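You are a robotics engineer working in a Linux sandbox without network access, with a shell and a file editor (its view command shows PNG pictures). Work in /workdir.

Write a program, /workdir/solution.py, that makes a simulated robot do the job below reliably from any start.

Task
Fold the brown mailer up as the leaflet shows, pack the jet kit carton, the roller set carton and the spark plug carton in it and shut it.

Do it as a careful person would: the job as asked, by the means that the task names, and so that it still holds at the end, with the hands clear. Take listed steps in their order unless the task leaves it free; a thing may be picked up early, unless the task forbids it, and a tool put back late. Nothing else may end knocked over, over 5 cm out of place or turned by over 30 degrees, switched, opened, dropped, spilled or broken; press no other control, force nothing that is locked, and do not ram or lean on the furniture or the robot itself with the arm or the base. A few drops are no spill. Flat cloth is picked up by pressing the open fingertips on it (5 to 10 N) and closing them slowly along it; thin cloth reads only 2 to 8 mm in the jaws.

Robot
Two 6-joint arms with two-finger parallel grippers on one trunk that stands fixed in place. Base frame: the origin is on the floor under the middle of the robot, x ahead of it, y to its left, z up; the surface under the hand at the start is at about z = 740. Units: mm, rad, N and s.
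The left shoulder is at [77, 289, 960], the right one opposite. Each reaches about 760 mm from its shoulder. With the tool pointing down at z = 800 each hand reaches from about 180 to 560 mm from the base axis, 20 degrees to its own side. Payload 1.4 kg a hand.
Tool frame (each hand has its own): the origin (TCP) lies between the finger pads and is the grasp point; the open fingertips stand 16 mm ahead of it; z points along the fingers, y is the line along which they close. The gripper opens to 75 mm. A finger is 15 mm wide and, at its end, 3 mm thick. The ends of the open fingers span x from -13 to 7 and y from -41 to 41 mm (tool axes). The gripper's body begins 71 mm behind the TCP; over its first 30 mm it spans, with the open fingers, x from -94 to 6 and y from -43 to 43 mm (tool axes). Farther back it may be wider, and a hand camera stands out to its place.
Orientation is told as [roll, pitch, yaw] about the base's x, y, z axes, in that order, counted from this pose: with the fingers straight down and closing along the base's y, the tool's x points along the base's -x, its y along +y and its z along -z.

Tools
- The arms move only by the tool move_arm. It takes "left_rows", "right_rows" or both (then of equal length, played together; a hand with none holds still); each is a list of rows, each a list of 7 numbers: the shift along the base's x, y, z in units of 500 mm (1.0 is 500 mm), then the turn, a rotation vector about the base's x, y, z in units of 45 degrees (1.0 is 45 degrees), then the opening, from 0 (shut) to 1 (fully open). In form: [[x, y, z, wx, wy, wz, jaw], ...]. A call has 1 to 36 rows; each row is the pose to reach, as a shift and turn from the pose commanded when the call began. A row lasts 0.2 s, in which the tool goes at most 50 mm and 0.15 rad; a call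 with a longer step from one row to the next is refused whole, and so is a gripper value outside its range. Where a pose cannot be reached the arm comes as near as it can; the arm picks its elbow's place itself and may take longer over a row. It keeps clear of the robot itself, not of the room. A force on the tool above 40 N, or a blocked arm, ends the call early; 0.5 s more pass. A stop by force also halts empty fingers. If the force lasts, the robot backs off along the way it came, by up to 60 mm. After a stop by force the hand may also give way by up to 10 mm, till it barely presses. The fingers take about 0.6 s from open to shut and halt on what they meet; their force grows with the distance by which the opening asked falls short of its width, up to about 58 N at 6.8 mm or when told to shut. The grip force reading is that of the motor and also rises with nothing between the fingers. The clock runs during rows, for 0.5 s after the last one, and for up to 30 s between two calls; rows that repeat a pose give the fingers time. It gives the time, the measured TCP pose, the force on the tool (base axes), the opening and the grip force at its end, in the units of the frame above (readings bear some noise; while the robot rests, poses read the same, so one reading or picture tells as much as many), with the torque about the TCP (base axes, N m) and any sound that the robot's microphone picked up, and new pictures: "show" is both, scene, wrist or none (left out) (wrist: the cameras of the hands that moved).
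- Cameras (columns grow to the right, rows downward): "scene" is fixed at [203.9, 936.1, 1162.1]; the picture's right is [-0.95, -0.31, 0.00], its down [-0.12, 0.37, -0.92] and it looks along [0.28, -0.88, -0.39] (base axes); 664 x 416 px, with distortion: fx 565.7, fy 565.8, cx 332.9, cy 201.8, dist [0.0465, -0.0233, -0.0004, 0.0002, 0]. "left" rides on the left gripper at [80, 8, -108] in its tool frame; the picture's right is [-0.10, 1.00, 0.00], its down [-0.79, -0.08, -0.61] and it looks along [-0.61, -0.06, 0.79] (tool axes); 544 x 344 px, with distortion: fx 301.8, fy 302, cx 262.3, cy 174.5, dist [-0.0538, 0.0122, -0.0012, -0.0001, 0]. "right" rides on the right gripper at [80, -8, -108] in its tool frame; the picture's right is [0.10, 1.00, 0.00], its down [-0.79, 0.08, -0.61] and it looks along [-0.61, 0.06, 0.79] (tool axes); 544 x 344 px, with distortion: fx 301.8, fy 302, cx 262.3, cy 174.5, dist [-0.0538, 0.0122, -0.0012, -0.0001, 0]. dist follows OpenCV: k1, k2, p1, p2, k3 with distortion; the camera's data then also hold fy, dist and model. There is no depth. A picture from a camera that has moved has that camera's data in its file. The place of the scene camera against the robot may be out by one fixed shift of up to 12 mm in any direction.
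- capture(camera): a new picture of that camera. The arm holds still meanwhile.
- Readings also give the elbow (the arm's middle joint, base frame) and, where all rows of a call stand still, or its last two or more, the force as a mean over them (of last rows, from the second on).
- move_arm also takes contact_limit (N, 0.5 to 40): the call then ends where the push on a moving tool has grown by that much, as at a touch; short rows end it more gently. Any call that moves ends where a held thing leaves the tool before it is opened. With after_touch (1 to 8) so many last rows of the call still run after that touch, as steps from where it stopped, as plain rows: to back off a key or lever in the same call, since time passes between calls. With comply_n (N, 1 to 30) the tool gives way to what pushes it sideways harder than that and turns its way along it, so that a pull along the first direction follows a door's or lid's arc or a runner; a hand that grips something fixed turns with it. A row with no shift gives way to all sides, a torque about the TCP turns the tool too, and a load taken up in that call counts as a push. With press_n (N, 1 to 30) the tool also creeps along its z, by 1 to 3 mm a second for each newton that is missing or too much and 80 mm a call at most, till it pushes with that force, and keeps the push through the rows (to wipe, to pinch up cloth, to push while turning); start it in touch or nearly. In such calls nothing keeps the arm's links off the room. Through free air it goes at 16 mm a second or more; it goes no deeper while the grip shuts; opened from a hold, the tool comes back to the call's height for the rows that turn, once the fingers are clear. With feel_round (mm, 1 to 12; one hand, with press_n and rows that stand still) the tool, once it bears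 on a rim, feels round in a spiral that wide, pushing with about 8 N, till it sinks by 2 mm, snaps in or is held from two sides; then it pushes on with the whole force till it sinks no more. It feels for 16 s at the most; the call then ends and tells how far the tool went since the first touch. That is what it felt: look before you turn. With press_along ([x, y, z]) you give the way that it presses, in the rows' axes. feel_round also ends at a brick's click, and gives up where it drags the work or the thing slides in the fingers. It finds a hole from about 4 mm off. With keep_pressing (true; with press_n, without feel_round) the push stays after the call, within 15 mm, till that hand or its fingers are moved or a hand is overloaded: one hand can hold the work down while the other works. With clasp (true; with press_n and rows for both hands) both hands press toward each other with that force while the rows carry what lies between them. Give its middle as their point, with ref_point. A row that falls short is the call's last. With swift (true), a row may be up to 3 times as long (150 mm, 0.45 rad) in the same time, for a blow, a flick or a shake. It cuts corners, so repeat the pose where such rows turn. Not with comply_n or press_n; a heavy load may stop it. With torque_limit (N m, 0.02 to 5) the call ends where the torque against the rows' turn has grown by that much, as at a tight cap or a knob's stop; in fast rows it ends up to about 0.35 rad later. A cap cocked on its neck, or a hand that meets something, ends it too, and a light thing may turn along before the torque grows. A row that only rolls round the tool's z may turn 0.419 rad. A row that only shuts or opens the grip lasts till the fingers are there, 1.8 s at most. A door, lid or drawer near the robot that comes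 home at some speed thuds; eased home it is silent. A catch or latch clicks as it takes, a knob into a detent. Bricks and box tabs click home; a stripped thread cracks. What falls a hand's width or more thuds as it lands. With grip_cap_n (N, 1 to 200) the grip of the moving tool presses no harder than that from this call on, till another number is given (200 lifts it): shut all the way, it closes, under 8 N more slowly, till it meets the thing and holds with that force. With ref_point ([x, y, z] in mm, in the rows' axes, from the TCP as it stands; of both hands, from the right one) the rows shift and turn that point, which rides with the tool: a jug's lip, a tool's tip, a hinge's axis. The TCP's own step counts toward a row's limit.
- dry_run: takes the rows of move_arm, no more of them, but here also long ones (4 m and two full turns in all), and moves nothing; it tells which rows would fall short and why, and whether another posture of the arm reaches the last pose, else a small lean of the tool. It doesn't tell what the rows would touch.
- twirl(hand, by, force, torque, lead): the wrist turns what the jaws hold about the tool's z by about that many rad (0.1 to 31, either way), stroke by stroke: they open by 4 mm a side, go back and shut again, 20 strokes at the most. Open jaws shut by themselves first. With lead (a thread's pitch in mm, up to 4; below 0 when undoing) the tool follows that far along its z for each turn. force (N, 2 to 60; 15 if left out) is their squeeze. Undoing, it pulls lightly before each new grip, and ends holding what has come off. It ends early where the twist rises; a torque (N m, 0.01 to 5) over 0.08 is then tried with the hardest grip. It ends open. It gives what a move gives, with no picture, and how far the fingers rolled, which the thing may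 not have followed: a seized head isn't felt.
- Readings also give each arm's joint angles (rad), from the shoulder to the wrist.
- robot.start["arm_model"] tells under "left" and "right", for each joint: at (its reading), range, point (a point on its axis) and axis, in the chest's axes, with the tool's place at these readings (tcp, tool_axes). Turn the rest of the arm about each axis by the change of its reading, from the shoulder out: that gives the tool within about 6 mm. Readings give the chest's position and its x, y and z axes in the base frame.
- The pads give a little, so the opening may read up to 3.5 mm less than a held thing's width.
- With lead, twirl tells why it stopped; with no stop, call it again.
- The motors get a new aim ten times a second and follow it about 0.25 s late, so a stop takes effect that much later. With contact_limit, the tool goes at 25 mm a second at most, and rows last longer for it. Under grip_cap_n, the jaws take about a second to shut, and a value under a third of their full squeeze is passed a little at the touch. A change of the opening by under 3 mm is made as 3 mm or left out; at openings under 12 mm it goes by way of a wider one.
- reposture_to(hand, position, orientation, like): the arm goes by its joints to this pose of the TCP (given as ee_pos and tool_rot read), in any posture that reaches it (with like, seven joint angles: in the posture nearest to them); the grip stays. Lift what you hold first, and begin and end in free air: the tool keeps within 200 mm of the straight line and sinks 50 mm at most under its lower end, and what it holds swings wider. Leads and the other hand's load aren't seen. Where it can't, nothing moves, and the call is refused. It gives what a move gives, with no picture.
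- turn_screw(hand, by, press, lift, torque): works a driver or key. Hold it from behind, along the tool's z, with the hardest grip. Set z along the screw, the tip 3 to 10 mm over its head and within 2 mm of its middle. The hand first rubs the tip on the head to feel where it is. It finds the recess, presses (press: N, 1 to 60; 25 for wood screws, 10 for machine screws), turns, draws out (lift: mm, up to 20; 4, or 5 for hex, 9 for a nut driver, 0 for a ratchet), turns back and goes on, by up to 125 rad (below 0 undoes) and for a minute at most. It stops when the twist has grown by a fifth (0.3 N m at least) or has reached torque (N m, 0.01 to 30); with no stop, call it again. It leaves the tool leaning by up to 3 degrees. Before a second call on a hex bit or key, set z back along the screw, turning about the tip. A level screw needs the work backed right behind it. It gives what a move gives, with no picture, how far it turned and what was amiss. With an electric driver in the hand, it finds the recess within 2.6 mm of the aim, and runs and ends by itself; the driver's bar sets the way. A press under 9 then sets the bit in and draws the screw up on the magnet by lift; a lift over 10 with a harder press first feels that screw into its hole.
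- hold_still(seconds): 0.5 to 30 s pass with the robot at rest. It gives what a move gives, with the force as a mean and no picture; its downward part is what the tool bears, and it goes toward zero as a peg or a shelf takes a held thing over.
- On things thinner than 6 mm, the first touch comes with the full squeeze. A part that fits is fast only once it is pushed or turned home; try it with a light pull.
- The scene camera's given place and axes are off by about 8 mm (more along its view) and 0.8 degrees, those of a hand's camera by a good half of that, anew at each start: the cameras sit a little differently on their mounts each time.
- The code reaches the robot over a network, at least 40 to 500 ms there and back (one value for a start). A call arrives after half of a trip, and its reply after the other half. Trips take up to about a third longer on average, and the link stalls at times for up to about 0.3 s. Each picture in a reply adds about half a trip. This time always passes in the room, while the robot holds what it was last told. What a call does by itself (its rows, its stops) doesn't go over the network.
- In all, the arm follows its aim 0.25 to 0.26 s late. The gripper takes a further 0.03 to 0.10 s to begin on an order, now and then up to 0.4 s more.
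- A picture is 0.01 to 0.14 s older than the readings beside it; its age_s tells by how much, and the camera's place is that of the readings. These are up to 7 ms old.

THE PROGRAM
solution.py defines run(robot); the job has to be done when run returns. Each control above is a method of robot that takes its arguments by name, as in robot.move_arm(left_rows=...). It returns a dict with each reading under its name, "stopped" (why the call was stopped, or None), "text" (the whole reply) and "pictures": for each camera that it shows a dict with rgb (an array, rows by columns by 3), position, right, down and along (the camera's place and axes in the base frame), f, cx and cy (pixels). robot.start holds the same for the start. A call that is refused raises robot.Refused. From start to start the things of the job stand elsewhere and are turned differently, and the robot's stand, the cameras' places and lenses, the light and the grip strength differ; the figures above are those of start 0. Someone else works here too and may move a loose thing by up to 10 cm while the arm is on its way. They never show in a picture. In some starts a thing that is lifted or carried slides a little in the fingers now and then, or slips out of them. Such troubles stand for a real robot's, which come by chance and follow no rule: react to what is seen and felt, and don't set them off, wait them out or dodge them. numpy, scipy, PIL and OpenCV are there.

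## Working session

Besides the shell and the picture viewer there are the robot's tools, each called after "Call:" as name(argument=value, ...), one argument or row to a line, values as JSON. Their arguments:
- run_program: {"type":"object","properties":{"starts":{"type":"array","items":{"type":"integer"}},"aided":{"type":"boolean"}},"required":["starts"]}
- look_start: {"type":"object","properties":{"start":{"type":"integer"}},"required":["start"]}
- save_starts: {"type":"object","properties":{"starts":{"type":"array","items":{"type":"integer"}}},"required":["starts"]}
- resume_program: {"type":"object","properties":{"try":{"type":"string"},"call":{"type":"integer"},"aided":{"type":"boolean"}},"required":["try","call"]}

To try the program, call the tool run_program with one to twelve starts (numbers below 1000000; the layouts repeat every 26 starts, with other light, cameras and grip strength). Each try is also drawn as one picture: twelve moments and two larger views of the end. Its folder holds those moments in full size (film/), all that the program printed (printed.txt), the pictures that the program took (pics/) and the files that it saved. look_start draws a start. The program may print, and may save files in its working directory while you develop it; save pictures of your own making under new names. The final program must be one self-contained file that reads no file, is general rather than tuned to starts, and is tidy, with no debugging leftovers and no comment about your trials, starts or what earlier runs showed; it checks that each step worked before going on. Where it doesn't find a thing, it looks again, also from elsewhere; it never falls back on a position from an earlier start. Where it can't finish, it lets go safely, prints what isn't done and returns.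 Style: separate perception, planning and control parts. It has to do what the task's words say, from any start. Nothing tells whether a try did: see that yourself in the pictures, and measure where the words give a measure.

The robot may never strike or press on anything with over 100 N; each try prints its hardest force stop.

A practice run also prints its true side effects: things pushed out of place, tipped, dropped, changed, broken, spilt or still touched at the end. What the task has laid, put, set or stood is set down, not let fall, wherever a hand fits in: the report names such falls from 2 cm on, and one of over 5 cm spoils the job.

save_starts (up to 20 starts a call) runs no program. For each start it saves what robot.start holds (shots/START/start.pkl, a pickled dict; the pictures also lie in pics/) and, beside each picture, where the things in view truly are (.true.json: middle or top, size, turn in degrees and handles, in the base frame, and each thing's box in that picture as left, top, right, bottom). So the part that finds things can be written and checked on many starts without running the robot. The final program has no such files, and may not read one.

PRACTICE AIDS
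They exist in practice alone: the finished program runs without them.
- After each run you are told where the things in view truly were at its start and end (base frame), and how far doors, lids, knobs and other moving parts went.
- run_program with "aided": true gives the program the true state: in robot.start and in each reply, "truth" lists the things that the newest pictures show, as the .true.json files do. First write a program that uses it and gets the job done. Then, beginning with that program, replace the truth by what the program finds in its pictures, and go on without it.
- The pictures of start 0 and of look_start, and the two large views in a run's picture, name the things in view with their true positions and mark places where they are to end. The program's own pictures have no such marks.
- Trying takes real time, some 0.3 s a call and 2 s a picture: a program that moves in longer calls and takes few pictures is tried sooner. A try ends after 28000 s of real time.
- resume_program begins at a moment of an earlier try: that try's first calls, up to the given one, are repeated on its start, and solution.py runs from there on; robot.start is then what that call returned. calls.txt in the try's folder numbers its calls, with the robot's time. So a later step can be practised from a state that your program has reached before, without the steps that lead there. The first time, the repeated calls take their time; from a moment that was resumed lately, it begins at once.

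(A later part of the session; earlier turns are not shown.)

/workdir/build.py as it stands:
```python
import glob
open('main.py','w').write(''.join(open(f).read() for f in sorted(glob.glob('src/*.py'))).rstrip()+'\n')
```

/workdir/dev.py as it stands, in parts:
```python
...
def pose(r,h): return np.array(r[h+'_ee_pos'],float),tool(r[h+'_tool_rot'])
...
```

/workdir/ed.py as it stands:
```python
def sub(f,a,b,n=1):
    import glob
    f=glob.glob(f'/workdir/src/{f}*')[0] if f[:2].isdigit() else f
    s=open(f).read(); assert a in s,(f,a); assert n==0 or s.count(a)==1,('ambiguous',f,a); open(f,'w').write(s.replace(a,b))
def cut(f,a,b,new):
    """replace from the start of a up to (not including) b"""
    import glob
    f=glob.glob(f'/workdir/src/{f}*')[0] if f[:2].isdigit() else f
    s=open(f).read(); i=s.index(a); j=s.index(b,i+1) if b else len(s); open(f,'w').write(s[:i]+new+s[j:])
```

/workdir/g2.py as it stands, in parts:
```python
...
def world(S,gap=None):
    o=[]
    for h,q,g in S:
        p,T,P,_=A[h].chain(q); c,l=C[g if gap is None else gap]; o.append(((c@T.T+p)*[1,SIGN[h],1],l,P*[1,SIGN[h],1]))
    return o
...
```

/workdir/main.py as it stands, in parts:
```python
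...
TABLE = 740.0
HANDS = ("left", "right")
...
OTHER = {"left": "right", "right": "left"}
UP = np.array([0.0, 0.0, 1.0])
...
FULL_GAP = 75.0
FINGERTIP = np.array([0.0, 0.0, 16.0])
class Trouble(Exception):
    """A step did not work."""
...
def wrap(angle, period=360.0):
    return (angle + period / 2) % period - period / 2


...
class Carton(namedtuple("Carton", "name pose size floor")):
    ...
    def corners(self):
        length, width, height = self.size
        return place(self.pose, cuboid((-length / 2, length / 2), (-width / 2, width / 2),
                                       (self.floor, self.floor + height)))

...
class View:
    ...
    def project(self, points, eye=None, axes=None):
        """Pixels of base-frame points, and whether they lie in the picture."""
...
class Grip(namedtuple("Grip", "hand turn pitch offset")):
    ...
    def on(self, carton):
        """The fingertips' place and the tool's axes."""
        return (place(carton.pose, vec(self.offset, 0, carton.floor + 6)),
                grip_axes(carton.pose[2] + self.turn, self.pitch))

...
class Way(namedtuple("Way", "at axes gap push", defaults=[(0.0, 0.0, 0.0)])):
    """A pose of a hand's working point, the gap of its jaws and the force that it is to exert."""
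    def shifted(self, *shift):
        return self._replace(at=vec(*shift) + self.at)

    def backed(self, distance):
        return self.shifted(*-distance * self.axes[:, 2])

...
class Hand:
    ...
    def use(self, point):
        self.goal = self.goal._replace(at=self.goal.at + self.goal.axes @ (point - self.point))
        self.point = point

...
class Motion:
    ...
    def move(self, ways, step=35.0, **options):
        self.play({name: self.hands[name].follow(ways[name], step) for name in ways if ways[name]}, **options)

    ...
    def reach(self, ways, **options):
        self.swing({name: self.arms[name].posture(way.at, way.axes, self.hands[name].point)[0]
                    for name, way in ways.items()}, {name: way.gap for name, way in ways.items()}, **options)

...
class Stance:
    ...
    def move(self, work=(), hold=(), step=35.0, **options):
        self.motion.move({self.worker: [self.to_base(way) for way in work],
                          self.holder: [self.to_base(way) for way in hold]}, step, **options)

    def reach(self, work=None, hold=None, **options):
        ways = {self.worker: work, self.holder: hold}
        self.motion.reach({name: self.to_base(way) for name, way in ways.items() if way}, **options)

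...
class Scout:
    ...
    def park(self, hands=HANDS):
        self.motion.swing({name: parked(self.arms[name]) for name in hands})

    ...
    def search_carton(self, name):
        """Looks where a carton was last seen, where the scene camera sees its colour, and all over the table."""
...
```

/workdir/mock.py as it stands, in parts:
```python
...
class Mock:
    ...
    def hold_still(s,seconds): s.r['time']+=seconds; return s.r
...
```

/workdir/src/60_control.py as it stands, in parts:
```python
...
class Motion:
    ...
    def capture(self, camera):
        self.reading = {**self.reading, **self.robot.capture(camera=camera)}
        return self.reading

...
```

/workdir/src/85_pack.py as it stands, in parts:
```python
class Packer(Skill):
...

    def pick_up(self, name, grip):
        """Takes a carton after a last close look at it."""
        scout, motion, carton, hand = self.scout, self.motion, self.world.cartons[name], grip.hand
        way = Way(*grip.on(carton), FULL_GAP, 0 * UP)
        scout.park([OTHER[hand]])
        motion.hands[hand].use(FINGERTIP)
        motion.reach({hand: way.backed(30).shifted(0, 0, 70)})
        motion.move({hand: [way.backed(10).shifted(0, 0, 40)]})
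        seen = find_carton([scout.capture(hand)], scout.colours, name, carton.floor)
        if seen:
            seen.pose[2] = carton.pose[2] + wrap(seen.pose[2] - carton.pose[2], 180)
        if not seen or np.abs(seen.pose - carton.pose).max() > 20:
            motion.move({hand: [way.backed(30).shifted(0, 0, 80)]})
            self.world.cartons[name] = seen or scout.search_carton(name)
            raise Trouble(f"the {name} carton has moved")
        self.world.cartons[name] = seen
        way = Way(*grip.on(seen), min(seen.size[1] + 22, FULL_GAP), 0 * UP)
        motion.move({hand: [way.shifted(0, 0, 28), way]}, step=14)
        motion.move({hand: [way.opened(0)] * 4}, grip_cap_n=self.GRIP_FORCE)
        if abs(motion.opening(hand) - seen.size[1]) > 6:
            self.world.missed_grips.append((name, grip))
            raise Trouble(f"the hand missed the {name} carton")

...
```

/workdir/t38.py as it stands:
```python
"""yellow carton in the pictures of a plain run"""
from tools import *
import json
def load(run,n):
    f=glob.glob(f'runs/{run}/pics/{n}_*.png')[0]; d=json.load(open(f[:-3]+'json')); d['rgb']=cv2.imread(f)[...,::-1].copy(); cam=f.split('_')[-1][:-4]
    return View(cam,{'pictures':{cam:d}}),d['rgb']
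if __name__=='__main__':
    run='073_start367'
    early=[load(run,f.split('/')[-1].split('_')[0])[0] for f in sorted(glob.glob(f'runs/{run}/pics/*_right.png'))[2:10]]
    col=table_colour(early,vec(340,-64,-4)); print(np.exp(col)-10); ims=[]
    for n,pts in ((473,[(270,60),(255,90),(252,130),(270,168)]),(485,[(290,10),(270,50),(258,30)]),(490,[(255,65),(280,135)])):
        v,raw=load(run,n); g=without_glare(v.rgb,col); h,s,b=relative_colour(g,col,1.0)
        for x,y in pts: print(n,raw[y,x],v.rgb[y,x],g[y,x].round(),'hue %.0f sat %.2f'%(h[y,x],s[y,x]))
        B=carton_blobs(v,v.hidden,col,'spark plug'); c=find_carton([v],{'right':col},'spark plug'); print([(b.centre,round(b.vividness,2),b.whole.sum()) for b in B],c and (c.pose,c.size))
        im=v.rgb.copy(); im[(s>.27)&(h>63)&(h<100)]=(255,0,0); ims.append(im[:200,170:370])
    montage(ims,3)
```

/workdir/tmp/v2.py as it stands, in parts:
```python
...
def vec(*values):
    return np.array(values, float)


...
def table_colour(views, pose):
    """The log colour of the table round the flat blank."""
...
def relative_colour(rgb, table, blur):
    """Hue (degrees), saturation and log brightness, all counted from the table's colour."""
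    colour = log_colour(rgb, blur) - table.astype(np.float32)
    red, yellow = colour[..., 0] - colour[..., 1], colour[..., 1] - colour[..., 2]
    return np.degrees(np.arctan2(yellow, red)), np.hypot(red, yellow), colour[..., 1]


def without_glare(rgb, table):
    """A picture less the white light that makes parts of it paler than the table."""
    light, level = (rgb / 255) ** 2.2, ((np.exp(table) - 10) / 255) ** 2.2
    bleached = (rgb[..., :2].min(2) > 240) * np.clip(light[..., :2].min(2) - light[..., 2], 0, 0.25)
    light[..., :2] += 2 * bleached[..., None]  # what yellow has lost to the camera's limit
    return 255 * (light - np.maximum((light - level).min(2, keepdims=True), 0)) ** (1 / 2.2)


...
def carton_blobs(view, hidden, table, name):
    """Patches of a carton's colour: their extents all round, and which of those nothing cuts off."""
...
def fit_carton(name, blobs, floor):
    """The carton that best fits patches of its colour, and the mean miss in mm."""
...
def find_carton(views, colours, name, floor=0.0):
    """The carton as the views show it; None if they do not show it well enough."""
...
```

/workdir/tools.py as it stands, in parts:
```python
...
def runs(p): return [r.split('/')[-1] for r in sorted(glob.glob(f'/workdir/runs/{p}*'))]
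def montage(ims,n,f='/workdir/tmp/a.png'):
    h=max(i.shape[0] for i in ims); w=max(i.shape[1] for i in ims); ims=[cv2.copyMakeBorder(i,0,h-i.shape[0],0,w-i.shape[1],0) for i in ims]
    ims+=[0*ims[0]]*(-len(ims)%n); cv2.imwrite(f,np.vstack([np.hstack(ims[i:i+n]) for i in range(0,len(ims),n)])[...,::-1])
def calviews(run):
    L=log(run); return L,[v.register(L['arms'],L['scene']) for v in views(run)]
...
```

View /workdir/tmp/a.png

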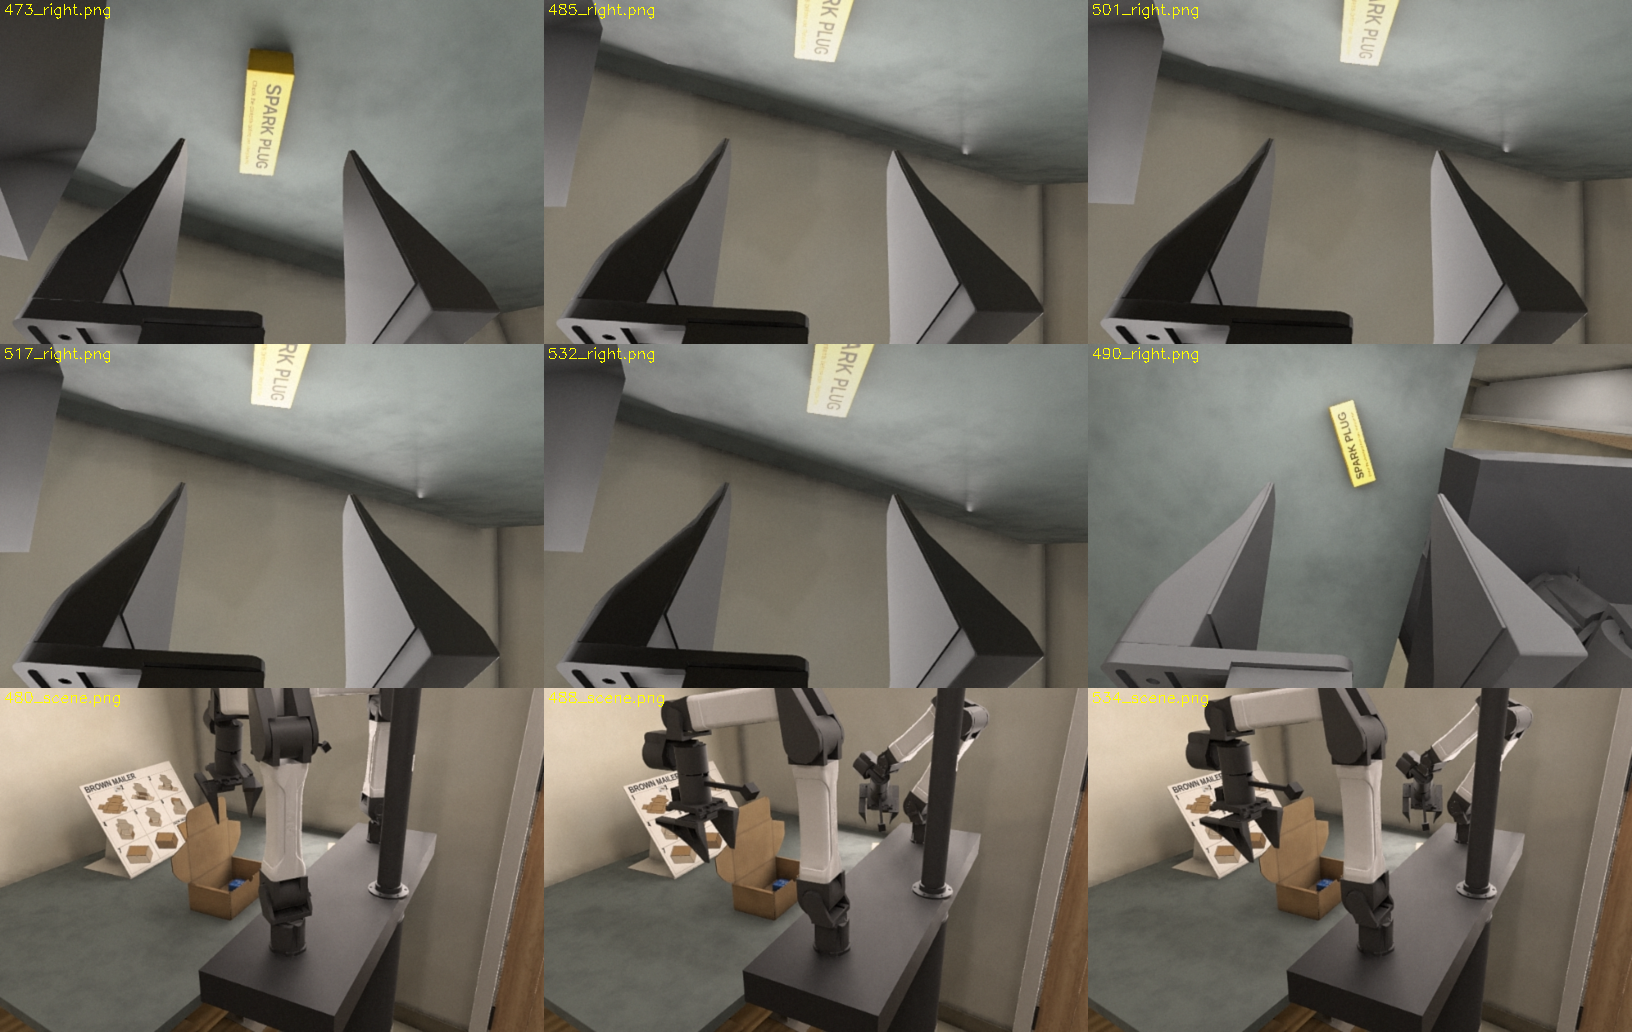

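```bash
cd /workdir && cat > solution.py <<'E'
def run(robot):
    print(robot.start["text"][:900])
    r = robot.hold_still(seconds=1.5)
    print({k: r[k] for k in ("time", "right_ee_pos", "right_opening", "right_grip_force", "right_ft_force")})
    robot.capture(camera="right")
E
sed -n 1,248p src/60_control.py
```

```text
# ======================================================================================================
# Control
# ======================================================================================================

class Way(namedtuple("Way", "at axes gap push", defaults=[(0.0, 0.0, 0.0)])):
    """A pose of a hand's working point, the gap of its jaws and the force that it is to exert."""

    def shifted(self, *shift):
        return self._replace(at=vec(*shift) + self.at)

    def backed(self, distance):
        return self.shifted(*-distance * self.axes[:, 2])

    def opened(self, gap):
        return self._replace(gap=gap)

    def pushing(self, *force):
        return self._replace(push=vec(*force))

    def relaxed(self):
        return self.pushing(0, 0, 0)


class Hand:
    """What one arm was last told."""

    def __init__(self, arm, reading):
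        self.arm = arm
        self.point = FINGERTIP
        self.commanded = arm.read_pose(reading)
        self.aim = arm.joints(reading)
        self.goal = self.way_at(self.aim, min(reading[arm.name + "_opening"], FULL_GAP))
        self.last_row = (self.aim, self.goal.gap)

    def way_at(self, q, gap):
        position, tool = self.arm.forward(q)
        return Way(position + tool @ self.point, tool, gap, np.zeros(3))

    def use(self, point):
        self.goal = self.goal._replace(at=self.goal.at + self.goal.axes @ (point - self.point))
        self.point = point

    def follow(self, ways, step):
        """Joint aims along straight lines; the soft joints are wound up to give the push."""
        rows = []
        q = self.aim
        for way in ways:
            last, self.goal = self.goal, way
            shift, turn, gain = way.at - last.at, rotvec(way.axes @ last.axes.T), way.push - last.push
            lengths = np.linalg.norm([shift / step, turn / 0.12, gain / 3.0], axis=1)
            count = max(1, int(np.ceil(lengths.max())))
            for share in np.arange(1, count + 1) / count:
                at = last.at + share * shift
                q, _ = self.arm.inverse(at, rot(share * turn) @ last.axes, self.point, q)
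                _, _, points, axes = self.arm.chain(q)
                windup = np.cross(axes, at - points) @ (last.push + share * gain) / Arm.STIFFNESS
                rows.append((q + windup, way.gap))
        self.aim = q
        return rows

    def swing(self, path, gap):
        """Joint aims along a path of joint angles."""
        self.aim, self.goal = path[-1], self.way_at(path[-1], gap)
        return [(q, gap) for q in path]

    def resynchronise(self, reading):
        position, tool = self.arm.read_pose(reading)
        astray = (np.linalg.norm(position - self.commanded[0]) > 7
                  or np.linalg.norm(rotvec(tool @ self.commanded[1].T)) > 0.035)
        if astray:
            self.commanded = position, tool
        return astray

    def fall_short(self, reading, distance):
        """Takes the commanded pose back toward the measured one."""
        (position, tool), (told, told_tool) = self.arm.read_pose(reading), self.commanded
        share = min(1.0, (distance + 1) / (np.linalg.norm(position - told) + 1))
        self.commanded = told + share * (position - told), rot(share * rotvec(tool @ told_tool.T)) @ told_tool

    def command(self, row):
        return (*self.arm.nominal.forward(self.arm.readings(row[0])), row[1])


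class Motion:
    """Moves the true fingertips of both hands."""

    def __init__(self, robot, world):
        self.robot, self.world = robot, world
        self.reading = robot.start
        self.arms = {name: Arm(robot.start, name) for name in HANDS}
        self.hands = {name: Hand(self.arms[name], robot.start) for name in HANDS}
        self.sounds = ""
        self.carrying = False

    def joints(self, name):
        return self.arms[name].joints(self.reading)

    def opening(self, name):
        return self.reading[name + "_opening"]

    def where(self, name):
        return self.hands[name].way_at(self.joints(name), self.opening(name))

    def capture(self, camera):
        self.reading = {**self.reading, **self.robot.capture(camera=camera)}
        return self.reading

    def move(self, ways, step=35.0, **options):
        self.play({name: self.hands[name].follow(ways[name], step) for name in ways if ways[name]}, **options)

    def swing(self, joints, gaps=None, **options):
        """Moves through free air, and corrects the commanded pose if the hand shows it to be wrong."""
        for _ in range(2):
            start = np.array([hand.aim for hand in self.hands.values()])
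            end = np.array([joints.get(name, q) for name, q in zip(HANDS, start)])
            stops = [start, self.world.route(list(self.arms.values()), start, end), end]
            path = np.concatenate([np.linspace(a, b, 2 + int(np.abs(b - a).max() / 0.09))[1:]
                                   for a, b in zip(stops, stops[1:])])
            self.play({name: self.hands[name].swing(path[:, HANDS.index(name)], gaps[name] if gaps else FULL_GAP)
                       for name in joints}, **options)
            if not [name for name in joints if self.hands[name].resynchronise(self.reading)]:
                return

    def reach(self, ways, **options):
        self.swing({name: self.arms[name].posture(way.at, way.axes, self.hands[name].point)[0]
                    for name, way in ways.items()}, {name: way.gap for name, way in ways.items()}, **options)

    def lag(self, name):
        return self.hands[name].goal.at - self.where(name).at

    def sweep(self, paths, stride=3, limit=6.0, tolerance=np.inf):
        """Follows paths against a resistance, adding force up to a limit for as long as a fingertip lags."""
        extra = dict.fromkeys(paths, np.zeros(3))
        for i in range(0, max(map(len, paths.values())), stride):
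            for skipped in (0, -1, -1):
                self.move({name: [way.pushing(*(extra[name] + way.push)) for way in path[i:i + stride][skipped:]]
                           for name, path in paths.items()}, step=8)
                for name in paths:
                    wanted = extra[name] + 0.15 * self.lag(name)
                    extra[name] = unit(wanted) * min(limit, np.linalg.norm(wanted))
                lag = max(np.linalg.norm(self.lag(name)) for name in paths)
                if lag < 5:
                    break
            if lag > tolerance:
                raise Trouble("something is in the finger's way")

    def pause(self, seconds):
        self.reading = self.robot.hold_still(seconds=seconds)

    def play(self, plans, **options):
        """Runs joint aims of one or both hands together.

        A call also ends where a fold gives way in the jaws or a row falls a little short.  The robot then
        forgets what it was told, so both hands are told again and the remaining rows follow."""
        queue = [{} for _ in range(max(map(len, plans.values())))]
        for name, rows in plans.items():
            hand = self.hands[name]
            hand.last_row = rows[-1]
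            for i, entry in enumerate(queue):
                entry[name] = hand.command(rows[min(i, len(rows) - 1)])
        shortfalls = 0
        for _ in range(60):
            queue = self.subdivide(queue)
            done, short = self.send(queue[:36], options)
            queue = queue[done:]
            stop = self.reading["stopped"]
            shortfalls += short > 0
            if stop and (self.carrying or "left the tool" not in stop) or short > 40 or shortfalls > 12:
                self.accept_pose()
                raise Trouble(stop or "a pose is out of reach")
            if stop:
                resting = {name: hand.command(hand.last_row) for name, hand in self.hands.items()}
                for name in resting.keys() - plans.keys():
                    self.send(self.subdivide([{name: resting[name]}]), {})
                queue = queue or [{name: resting[name] for name in plans}]
            if not queue:
                return
        raise Trouble("the arms keep stopping")

    def subdivide(self, queue):
        """Splits rows that are longer than the robot allows."""
        rows = []
        last = {name: self.hands[name].commanded for name in queue[0]}
        for row in queue:
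            steps = {name: (row[name][0] - last[name][0], rotvec(row[name][1] @ last[name][1].T)) for name in row}
            count = 1 + int(max(max(np.linalg.norm(shift) / 48, np.linalg.norm(turn) / 0.145)
                                for shift, turn in steps.values()))
            for share in np.arange(1, count + 1) / count:
                rows.append({name: (last[name][0] + share * shift, rot(share * turn) @ last[name][1], row[name][2])
                             for name, (shift, turn) in steps.items()})
            last = row
        return rows

    def send(self, rows, options):
        """One call of the robot; returns how many rows it ran and how far the last fell short."""
        arguments = dict(options)
        for name in rows[0]:
            position, tool = self.hands[name].commanded
            arguments[name + "_rows"] = [
                np.r_[(row[name][0] - position) / 500, rotvec(row[name][1] @ tool.T) / (np.pi / 4),
                      np.clip(row[name][2] / FULL_GAP, 0, 1)].tolist() for row in rows]
        try:
            self.reading = reading = self.robot.move_arm(**arguments)
        except self.robot.Refused as refusal:
            raise Trouble(str(refusal)) from refusal
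        self.sounds += str(reading.get("heard") or "")
        shortfalls = {name: (int(row), float(miss)) for name, row, miss in re.findall(
            r"(left|right) hand out of reach.*?\(row (\d+).*?short by ([\d.]+)", reading["text"])}
        ends = [row for row, _ in shortfalls.values()] + re.findall(r"row (\d+)", reading["stopped"] or "")[:1]
        done = min([len(rows), *map(int, ends)])
        for name, hand in self.hands.items():
            if reading["stopped"]:
                hand.commanded = hand.arm.read_pose(reading)
            elif name in rows[0]:
                hand.commanded = rows[done - 1][name][:2]
                if name in shortfalls:
                    hand.fall_short(reading, shortfalls[name][1])
        return done, max([0.0] + [miss + 0.1 for _, miss in shortfalls.values()])

    def accept_pose(self):
        """Takes the present pose of both hands as their goal."""
        for name, hand in self.hands.items():
            hand.aim = self.joints(name)
            hand.goal = hand.way_at(hand.aim, hand.goal.gap)
            hand.last_row = (hand.aim, hand.goal.gap)

    def lower(self, name, step, firmness):
        """Lowers a hand until it bears on something, and trails its goal by firmness, or is near the table."""
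        hand = self.hands[name]
        while hand.goal.at[2] > TABLE + 8 and self.lag(name)[2] > -firmness:
            self.move({name: [hand.goal.shifted(0, 0, -step)]})

    def withdraw(self):
        """Sets down what is carried, lets go of everything and lifts the hands."""
        self.accept_pose()
        for name, hand in self.hands.items():
            hand.use(FINGERTIP)
            with suppress(Trouble):
                if hand.goal.gap == 0 and self.opening(name) > 15:
                    self.lower(name, step=6, firmness=7)
                self.move({name: [self.where(name).opened(self.opening(name) + 16)] * 3}, grip_cap_n=200)
        for name, hand in self.hands.items():
            height = hand.goal.at[2] - TABLE
            clear = hand.goal.backed(35 if height < 90 else 70).shifted(0, 0, max(0, 100 - height))
            if height < 100 or self.world.clearances(hand.arm, hand.aim, self.world.obstacles())[2] < 15:
                with suppress(Trouble):
                    self.move({name: [clear]}, 15)
```

Call:
resume_program(
  try="073_start367",
  call=437,
)

```text
start 367: the program ran to its end; ended at 856 s after 2 calls; force stops 0; side effects: none; picture: runs/074_start367/film.png
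truly, at the start (base frame, mm): brown mailer middle [340.0, -64.0, 741.0], turned -94.0 degrees; jet kit carton middle [442.0, 251.0, 748.0], turned 175.0 degrees; brown mailer inside top [344.0, -65.0, 743.0], turned -94.0 degrees; roller set carton middle [390.0, -433.0, 749.0], turned 145.0 degrees; spark plug carton middle [246.0, -427.0, 750.0], turned -69.0 degrees; brown mailer left front ear middle [252.0, 69.0, 741.0], turned to -0.0 degrees (shut 90.0, open 0.0); brown mailer right inner wall middle [327.0, -283.0, 741.0], turned to 0.0 degrees (shut 90.0, open 0.0); brown mailer right wall top middle [329.0, -244.0, 741.0], turned to 0.0 degrees (shut 90.0, open 0.0); brown mailer left outer wall middle [349.0, 75.0, 741.0], turned to 0.0 degrees (shut 90.0, open 0.0); brown mailer front wall middle [243.0, -58.0, 741.0], turned to 0.0 degrees (shut 90.0, open 0.0); brown mailer left wall top middle [351.0, 115.0, 741.0], turned to 0.0 degrees (shut 90.0, open 0.0); brown mailer right outer wall middle [331.0, -204.0, 741.0], turned to 0.0 degrees (shut 90.0, open 0.0); brown mailer left inner wall middle [354.0, 154.0, 741.0], turned to 0.0 degrees (shut 90.0, open 0.0); brown mailer right back ear middle [429.0, -198.0, 741.0], turned to 0.0 degrees (shut 90.0, open 0.0); brown mailer right front ear middle [236.0, -186.0, 741.0], turned to -0.0 degrees (shut 90.0, open 0.0); brown mailer left back ear middle [445.0, 57.0, 741.0], turned to 0.0 degrees (shut 90.0, open 0.0)
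truly, at the end (base frame, mm): brown mailer middle [375.0, -1.0, 741.0], turned -90.0 degrees; jet kit carton middle [378.0, 52.0, 751.0], turned 178.0 degrees; brown mailer inside top [379.0, -1.0, 743.0], turned -90.0 degrees; roller set carton middle [374.0, -53.0, 752.0], turned -179.0 degrees; spark plug carton middle [246.0, -427.0, 750.0], turned -69.0 degrees; brown mailer left lid wing middle [439.0, 119.0, 875.0], turned to -0.0 degrees (shut 90.0, open 0.0); brown mailer left wall top middle [375.0, 100.0, 815.0], turned to 80.6 degrees (shut 90.0, open 0.0); brown mailer left front ear middle [341.0, 100.0, 777.0], turned to 89.6 degrees (shut 90.0, open 0.0); brown mailer left outer wall middle [375.0, 103.0, 778.0], turned to 89.7 degrees (shut 90.0, open 0.0); brown mailer left inner wall middle [375.0, 96.0, 780.0], turned to 98.7 degrees (shut 90.0, open 0.0); brown mailer left back ear middle [409.0, 99.0, 777.0], turned to 89.6 degrees (shut 90.0, open 0.0); brown mailer right front ear middle [340.0, -100.0, 777.0], turned to 89.6 degrees (shut 90.0, open 0.0); brown mailer right wall top middle [374.0, -101.0, 815.0], turned to 81.0 degrees (shut 90.0, open 0.0); brown mailer tuck flap middle [439.0, -1.0, 967.0], turned to 0.1 degrees (shut 90.0, open 0.0); brown mailer right outer wall middle [374.0, -104.0, 778.0], turned to 89.7 degrees (shut 90.0, open 0.0); brown mailer right inner wall middle [374.0, -97.0, 780.0], turned to 98.4 degrees (shut 90.0, open 0.0)
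truly, parts that move: brown mailer left front ear turns from 90 (shut) to 0 (open) degrees: -0 at the start, -29.7 to 149.2 on the way, 89.6 at the end; brown mailer right inner wall turns from 90 (shut) to 0 (open) degrees: 0 at the start, 0 to 110.7 on the way, 98.4 at the end; brown mailer right wall top turns from 90 (shut) to 0 (open) degrees: 0 at the start, 0 to 99.2 on the way, 81 at the end; brown mailer left outer wall turns from 90 (shut) to 0 (open) degrees: 0 at the start, 0 to 90.3 on the way, 89.7 at the end; brown mailer front wall turns from 90 (shut) to 0 (open) degrees: 0 at the start, 0 to 147.6 on the way, 89.6 at the end; brown mailer left wall top turns from 90 (shut) to 0 (open) degrees: 0 at the start, 0 to 99.5 on the way, 80.6 at the end; brown mailer right outer wall turns from 90 (shut) to 0 (open) degrees: 0 at the start, 0 to 90.4 on the way, 89.7 at the end; brown mailer left inner wall turns from 90 (shut) to 0 (open) degrees: 0 at the start, 0 to 111.4 on the way, 98.7 at the end
time: 853.9
left_ee_pos: [296.3, 301.2, 1009.4]
left_tool_rot: [-0.004, -0.004, -0.019]
left_ft_force: [0.5, 0.0, 0.0]
left_mean force: [1.3, -0.13, 0.64]
left_ft_torque: [0.03, 0.0, -0.03]
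left_opening: 75.1
left_grip_force: 0.0
left_joint angles: [-0.003, 0.031, 0.0, 1.676, 1.429, 1.567, -0.021]
left_elbow: [88.2, 299.9, 1224.0]
right_ee_pos: [228.1, -402.2, 874.1]
right_tool_rot: [0.002, -0.297, -1.11]
right_ft_force: [-0.7, -0.6, -0.4]
right_mean force: [-0.09, -0.56, -0.46]
right_ft_torque: [0.03, -0.02, -0.02]
right_opening: 74.4
right_grip_force: 0.1
right_joint angles: [-0.531, -0.316, 0.0, 2.506, 0.7, 1.73, 0.559]
right_elbow: [6.8, -269.0, 1210.9]
left joints allow a turn about the tool's z of: [2.094, -2.094]
chest position: [0.1, -0.1, 960.2]
chest axes: [[1.0, 0.0, 0.0], [0.0, 1.0, 0.0], [0.0, 0.0, 1.0]]
{'time': 856.0, 'right_ee_pos': [228.1, -402.2, 874.1], 'right_opening': 74.4, 'right_grip_force': 0.1, 'right_ft_force': [0.0, 0.2, -1.3]}
```

```bash
cd /workdir && cp tmp/v2.py solution.py && sed -n 412,429p runs/073_start367/calls.txt | tr '\n' ';' && cat > t39.py <<'E'
from t38 import *
run='073_start367'
early=[load(run,f.split('/')[-1].split('_')[0])[0] for f in sorted(glob.glob(f'runs/{run}/pics/*_right.png'))[2:10]]
col=table_colour(early,vec(340,-64,-4)); ims=[]
for n in (455,473):
    v,raw=load(run,n); g=without_glare(v.rgb,col); h,s,b=relative_colour(g,col,1.0)
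    B=carton_blobs(v,v.hidden,col,'spark plug'); c=find_carton([v],{'right':col},'spark plug'); print(v.eye,v.axes[:,2]*100,[(b.centre,round(b.vividness,2),b.whole.sum()) for b in B],c and (c.pose,c.size), B and fit_carton('spark plug',B,0)[1])
    im=v.rgb.copy(); im[(s>.27)&(h>63)&(h<100)]=(255,0,0); ims+=[raw[:220,150:400],im[:220,150:400]]
montage(ims,4)
E
python3 t39.py
```

```text
412 799.6 s capture;413 799.7 s capture;414 809.3 s move_arm;415 814.6 s move_arm;416 815.7 s move_arm;417 815.8 s capture;418 816.9 s move_arm;419 817.6 s move_arm;420 818.4 s move_arm;421 819.6 s move_arm;422 820.4 s move_arm;423 821.2 s move_arm;424 821.9 s move_arm;425 823.1 s move_arm;426 824.3 s move_arm;427 826.3 s move_arm;428 831.8 s move_arm;429 831.8 s capture;[ 181.7 -313.3  869.1] [ 44.9 -81.5 -36.7] [(array([ 244.3, -436.2], dtype=float32), np.float64(0.94), np.int64(19))] (array([ 239.4, -424. ,  116.6]), (84, 24, 21)) 1.7435007816901844
[ 179.2 -315.8  898.3] [ 40.6 -70.1 -58.6] [(array([ 250.8, -440.8], dtype=float32), np.float64(0.57), np.int64(36))] (array([ 248.5, -437.8,  116. ]), (84, 24, 21)) 0.5399411015607767
```

View /workdir/tmp/a.png

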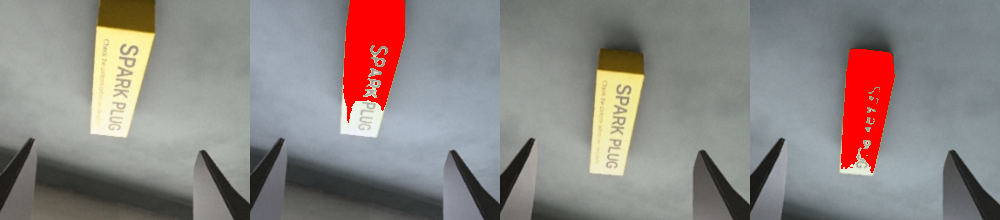

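```bash
cd /workdir && cat > tmp/e.py <<'E'
from ed import *
cut('85','    def pick_up(self, name, grip):','        way = Way(*grip.on(seen)','''    def hover(self, hand, way):
        """Brings the open hand just above a grip."""
        self.scout.park([OTHER[hand]])
        self.motion.hands[hand].use(FINGERTIP)
        self.motion.reach({hand: way.backed(30).shifted(0, 0, 70)})
        self.motion.move({hand: [way.backed(10).shifted(0, 0, 40)]})

    def pick_up(self, name, grip):
        """Takes a carton after a last look at it: from close by, or failing that from higher up."""
        scout, motion, carton, hand = self.scout, self.motion, self.world.cartons[name], grip.hand
        way = Way(*grip.on(carton), FULL_GAP, 0 * UP)
        away = {hand: [way.backed(30).shifted(0, 0, 80)]}
        self.hover(hand, way)
        close = find_carton([scout.capture(hand)], scout.colours, name, carton.floor)
        if close and close.lies_at(carton, 20):
            seen = close
        else:
            motion.move(away)
            self.world.cartons[name] = seen = close or scout.search_carton(name)
            if not seen.lies_at(carton, 12):
                raise Trouble(f"the {name} carton has moved")
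            self.hover(hand, way)
        self.world.cartons[name] = seen = seen.turned_like(carton)
''')
E
PYTHONPATH=. python3 tmp/e.py; sed -n 88,101p src/25_things.py; cat ed.py; sed -n 15,50p src/85_pack.py
```

```text
class Carton(namedtuple("Carton", "name pose size floor")):
    """A carton whose first side runs along the pose's yaw, on a floor that high above the table."""

    def corners(self):
        length, width, height = self.size
        return place(self.pose, cuboid((-length / 2, length / 2), (-width / 2, width / 2),
                                       (self.floor, self.floor + height)))

    def footprint(self):
        return self.corners()[[0, 2, 6, 4]]


def sub(f,a,b,n=1):
    import glob
    f=glob.glob(f'/workdir/src/{f}*')[0] if f[:2].isdigit() else f
    s=open(f).read(); assert a in s,(f,a); assert n==0 or s.count(a)==1,('ambiguous',f,a); open(f,'w').write(s.replace(a,b))
def cut(f,a,b,new):
    """replace from the start of a up to (not including) b"""
    import glob
    f=glob.glob(f'/workdir/src/{f}*')[0] if f[:2].isdigit() else f
    s=open(f).read(); i=s.index(a); j=s.index(b,i+1) if b else len(s); open(f,'w').write(s[:i]+new+s[j:])
        """The shift that would take a carton to its place in the box."""
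        return (vec(2, 52 * CARTONS[carton.name].slot, 0) - self.middle(carton)) * [1, 1, 0]

    def hover(self, hand, way):
        """Brings the open hand just above a grip."""
        self.scout.park([OTHER[hand]])
        self.motion.hands[hand].use(FINGERTIP)
        self.motion.reach({hand: way.backed(30).shifted(0, 0, 70)})
        self.motion.move({hand: [way.backed(10).shifted(0, 0, 40)]})

    def pick_up(self, name, grip):
        """Takes a carton after a last look at it: from close by, or failing that from higher up."""
        scout, motion, carton, hand = self.scout, self.motion, self.world.cartons[name], grip.hand
        way = Way(*grip.on(carton), FULL_GAP, 0 * UP)
        away = {hand: [way.backed(30).shifted(0, 0, 80)]}
        self.hover(hand, way)
        close = find_carton([scout.capture(hand)], scout.colours, name, carton.floor)
        if close and close.lies_at(carton, 20):
            seen = close
        else:
            motion.move(away)
            self.world.cartons[name] = seen = close or scout.search_carton(name)
            if not seen.lies_at(carton, 12):
                raise Trouble(f"the {name} carton has moved")
            self.hover(hand, way)
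        self.world.cartons[name] = seen = seen.turned_like(carton)
        way = Way(*grip.on(seen), min(seen.size[1] + 22, FULL_GAP), 0 * UP)
        motion.move({hand: [way.shifted(0, 0, 28), way]}, step=14)
        motion.move({hand: [way.opened(0)] * 4}, grip_cap_n=self.GRIP_FORCE)
        if abs(motion.opening(hand) - seen.size[1]) > 6:
            self.world.missed_grips.append((name, grip))
            raise Trouble(f"the hand missed the {name} carton")

    @contextmanager
    def carrying(self, name, hand):
        """Lifts a gripped carton, watches for its slipping out, and notes where the hand last had it."""
```

```bash
cd /workdir && cat > tmp/e.py <<'E'
from ed import *
sub('25','''        return self.corners()[[0, 2, 6, 4]]
''','''        return self.corners()[[0, 2, 6, 4]]

    def turned_like(self, other):
        """The same carton, with that of its two yaws which is nearer to the other's."""
        return self._replace(pose=np.r_[self.pose[:2], other.pose[2] + wrap(self.pose[2] - other.pose[2], 180)])

    def lies_at(self, other, tolerance):
        return np.abs(self.turned_like(other).pose - other.pose).max() <= tolerance
''')
sub('85','''        away = {hand: [way.backed(30).shifted(0, 0, 80)]}
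        self.hover(hand, way)
        close = find_carton([scout.capture(hand)], scout.colours, name, carton.floor)
        if close and close.lies_at(carton, 20):
            seen = close
        else:
            motion.move(away)
            self.world.cartons[name] = seen = close or scout.search_carton(name)
''','''        self.hover(hand, way)
        seen = find_carton([scout.capture(hand)], scout.colours, name, carton.floor)
        if not seen or not seen.lies_at(carton, 20):
            motion.move({hand: [way.backed(30).shifted(0, 0, 80)]})
            self.world.cartons[name] = seen = seen or scout.search_carton(name)
''')
E
PYTHONPATH=. python3 tmp/e.py; python3 build.py
cat > t40.py <<'E'
"""yellow carton: errors of close and far looks for several bleach thresholds"""
from tools import *
import t38
def wg(th):
    def without_glare(rgb, table):
        light, level = (rgb / 255) ** 2.2, ((np.exp(table) - 10) / 255) ** 2.2
        bleached = (rgb[..., :2].min(2) > th) * np.clip(light[..., :2].min(2) - light[..., 2], 0, 0.25)
        light[..., :2] += 2 * bleached[..., None]
        return 255 * (light - np.maximum((light - level).min(2, keepdims=True), 0)) ** (1 / 2.2)
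    return without_glare
TH=(240,225,210); k='spark plug'
def one(r):
    L,V=calviews(r); C=L['colours']; out={th:[] for th in TH}
    if 'left' not in C: return out
    def err(c,t): return 99 if c is None else min(98,np.linalg.norm(c.pose[:2]-t['centre'][:2]))
    S=[v for v in V if v.d['tag'].startswith('find') and v.camera in HANDS and 9<v.d['call']<=53]
    for th in TH:
        M.without_glare=wg(th)
        t=S[-1].d['truth'].get(k+' carton')
        if t: out[th].append((0,err(find_carton(S,C,k),t),r))
        for v in V:
            t=v.d['truth'].get(k+' carton')
            if v.camera in HANDS and t and t['call']==v.d['call'] and v.d['tag'].startswith(('pack','bring')) and np.linalg.norm(v.eye-t['centre'])<215 and np.abs(v.project(vec(*t['centre']))[0]-[262,80]).max()<60:
                out[th].append((1,err(find_carton([v],C,k),t),r))
    return out
if __name__=='__main__':
    from multiprocessing import Pool
    with Pool(2) as p: R=p.map(one,[x for a in sys.argv[1:] for x in runs(a)])
    run='073_start367'
    early=[t38.load(run,f.split('/')[-1].split('_')[0])[0] for f in sorted(glob.glob(f'runs/{run}/pics/*_right.png'))[2:10]]
    col=table_colour(early,vec(340,-64,-4))
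    for th in TH:
        E=[e for o in R for e in o[th]]
        for kind in (0,1):
            e=np.array([x[1] for x in E if x[0]==kind]); print(th,'close' if kind else 'survey',len(e),'mean %.1f'%e[e<20].mean(),[(x[2][9:],round(x[1])) for x in E if x[0]==kind and x[1]>(6 if kind else 10)])
        M.without_glare=wg(th)
        print('   367:',[(n,(c:=find_carton([t38.load(run,n)[0]],{'right':col},k)) and c.pose) for n in (455,473,485,490)])
E
time python3 t40.py 066 067 070 071
```

```text
240 survey 42 mean 2.2 [('166', 99), ('192', 99), ('237', 99), ('270', 99), ('336', 10)]
240 close 81 mean 3.6 [('162', 9), ('192', 6), ('192', 7), ('197', 10), ('199', 8), ('207', 7), ('245', 8), ('270', 7), ('234', 6), ('238', 8), ('242', 8), ('243', 10), ('247', 9)]
   367: [(455, array([ 239.4, -424. ,  116.6])), (473, array([ 248.5, -437.8,  116. ])), (485, None), (490, array([ 250.5, -423.3,  115.9]))]
225 survey 42 mean 2.2 [('166', 99), ('192', 99), ('237', 99), ('270', 99)]
225 close 81 mean 3.7 [('162', 9), ('192', 6), ('192', 7), ('197', 10), ('199', 8), ('207', 7), ('245', 8), ('270', 7), ('234', 7), ('238', 8), ('242', 8), ('243', 10), ('247', 9)]
   367: [(455, array([ 244.5, -432.4,  115.4])), (473, array([ 248.5, -438.1,  115.8])), (485, None), (490, array([ 250.3, -423.4,  115.5]))]
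210 survey 42 mean 2.1 [('166', 99), ('192', 99), ('237', 99), ('270', 99)]
210 close 81 mean 3.6 [('162', 9), ('192', 6), ('192', 7), ('197', 10), ('199', 8), ('207', 7), ('245', 8), ('234', 7), ('238', 8), ('243', 10), ('247', 9)]
   367: [(455, array([ 244.8, -432.7,  115.5])), (473, array([ 248.4, -438.2,  115.5])), (485, array([ 241.5, -426.9,  110.8])), (490, array([ 250.2, -423.4,  115.6]))]
real	1m29.504s
user	2m31.503s
sys	0m4.221s
```

```bash
cd /workdir && cat > t41.py <<'E'
"""yellow false alarms (in the box and anywhere) for bleach thresholds"""
from tools import *
from t40 import wg
k='spark plug'; TH=(240,215)
def one(r):
    L,V=calviews(r); C=L['colours']; out={th:[0,0,0] for th in TH}
    if 'left' not in C: return out
    for v in V[::2]:
        t=v.d['truth'].get(k+' carton')
        if v.camera not in HANDS or not t or not v.d['tag'].startswith(('pack','find','bring')): continue
        for th in TH:
            M.without_glare=wg(th)
            for b in carton_blobs(v,v.hidden,C[v.camera],k):
                good=np.linalg.norm(b.centre-t['centre'][:2])<60
                out[th][0 if good else 2 if v.d['tag'].startswith('pack') else 1]+=1
    return out
if __name__=='__main__':
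    from multiprocessing import Pool
    N=[x for a in sys.argv[1:] for x in runs(a)]
    with Pool(2) as p: R=p.map(one,N)
    for th in TH: print(th,np.sum([o[th] for o in R],0))
    print([(n[9:],o) for n,o in zip(N,R) if o[TH[0]][1:]!=o[TH[1]][1:]])
E
time python3 t41.py 066 067 070 071
```

```text
240 [428   8   1]
215 [428  21   5]
[('164', {240: [8, 1, 0], 215: [8, 0, 0]}), ('187', {240: [6, 0, 0], 215: [6, 1, 1]}), ('334', {240: [12, 2, 0], 215: [12, 10, 0]}), ('336', {240: [8, 0, 0], 215: [8, 1, 0]}), ('234', {240: [11, 0, 0], 215: [11, 4, 1]}), ('247', {240: [10, 4, 1], 215: [10, 3, 3]}), ('302', {240: [11, 0, 0], 215: [11, 1, 0]})]
real	1m20.486s
user	2m18.300s
sys	0m3.254s
```

```bash
cd /workdir && sed -i 's/TH=(240,215)/TH=(240,225)/' t41.py && python3 t41.py 066 067 070 071
```

```text
240 [428   8   1]
225 [428   8   4]
[('164', {240: [8, 1, 0], 225: [8, 0, 0]}), ('179', {240: [11, 1, 0], 225: [11, 0, 0]}), ('187', {240: [6, 0, 0], 225: [6, 1, 1]}), ('207', {240: [10, 0, 0], 225: [10, 1, 0]}), ('334', {240: [12, 2, 0], 225: [12, 3, 0]}), ('234', {240: [11, 0, 0], 225: [11, 0, 1]}), ('247', {240: [10, 4, 1], 225: [10, 3, 2]})]
```

```bash
cd /workdir && cat t16.py | head -20; cat > t42.py <<'E'
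from tools import *
from t40 import wg
k='spark plug'; ims=[]
M.without_glare=wg(225)
for r in ('067_start187','071_start234','071_start247'):
    L,V=calviews(r); C=L['colours']
    for v in V:
        t=v.d['truth'].get(k+' carton')
        if v.camera not in HANDS or not t or not v.d['tag'].startswith('pack'): continue
        for b in carton_blobs(v,v.hidden,C[v.camera],k):
            if np.linalg.norm(b.centre-t['centre'][:2])>60:
                c=find_carton([v],C,k)
                print(r,v.d['call'],b.centre,round(b.vividness,2),b.whole.sum(),round(fit_carton(k,[b],0)[1],1),c and c.pose,np.round(t['centre'][:2]))
                im=v.rgb.copy(); cv2.circle(im,v.project(np.r_[b.centre,TABLE+12])[0].astype(int).tolist(),14,(255,0,0)); ims.append(cv2.resize(im,(272,172)))
montage(ims[:8],4)
E
python3 t42.py
```

```text
from tools import *
for r in [x for p in sys.argv[1:] for x in runs(p)]:
    L,V=calviews(r); D={v.d['call']:v for v in V}; o=[]
    for k in L.get('looks',[]):
        if k['step'].startswith('pack'):
            vs=[D[c] for c in k['calls'] if D[c].camera in HANDS]; pose=k['got'].pose
            for n in CARTONS:
                t=vs[-1].d['truth'].get(n+' carton'); c=find_packed(vs,L['colours'],n,pose); inside=t and (np.abs(unplace(pose,vec(*t['centre'])))[:2]<[60,95]).all()
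                if inside or c: o.append(round(np.linalg.norm(c.pose[:2]-t['centre'][:2])) if c and t else (k['calls'][0],n[0],c is None))
    print(r[9:],*o,end='; ')
067_start187 391 [196.9 109.4] 0.44 14 19.4 None [ 143. -460.]
071_start234 394 [1542.9  306.8] 0.44 18 6.3 [ 394.8 -337.7   86.9] [ 395. -336.]
071_start234 395 [875.2 728.5] 0.45 1 4.6 None [ 395. -336.]
071_start247 391 [1025.2  335. ] 0.57 19 5.9 None [ 313. -285.]
071_start247 439 [1061.9 -351. ] 0.45 17 9.4 [381.5  -8.8  -0.2] [377.  -4.]
071_start247 440 [1033.5  343.4] 0.43 17 3.5 [381.8   3.4  -0.7] [377.  -4.]
```

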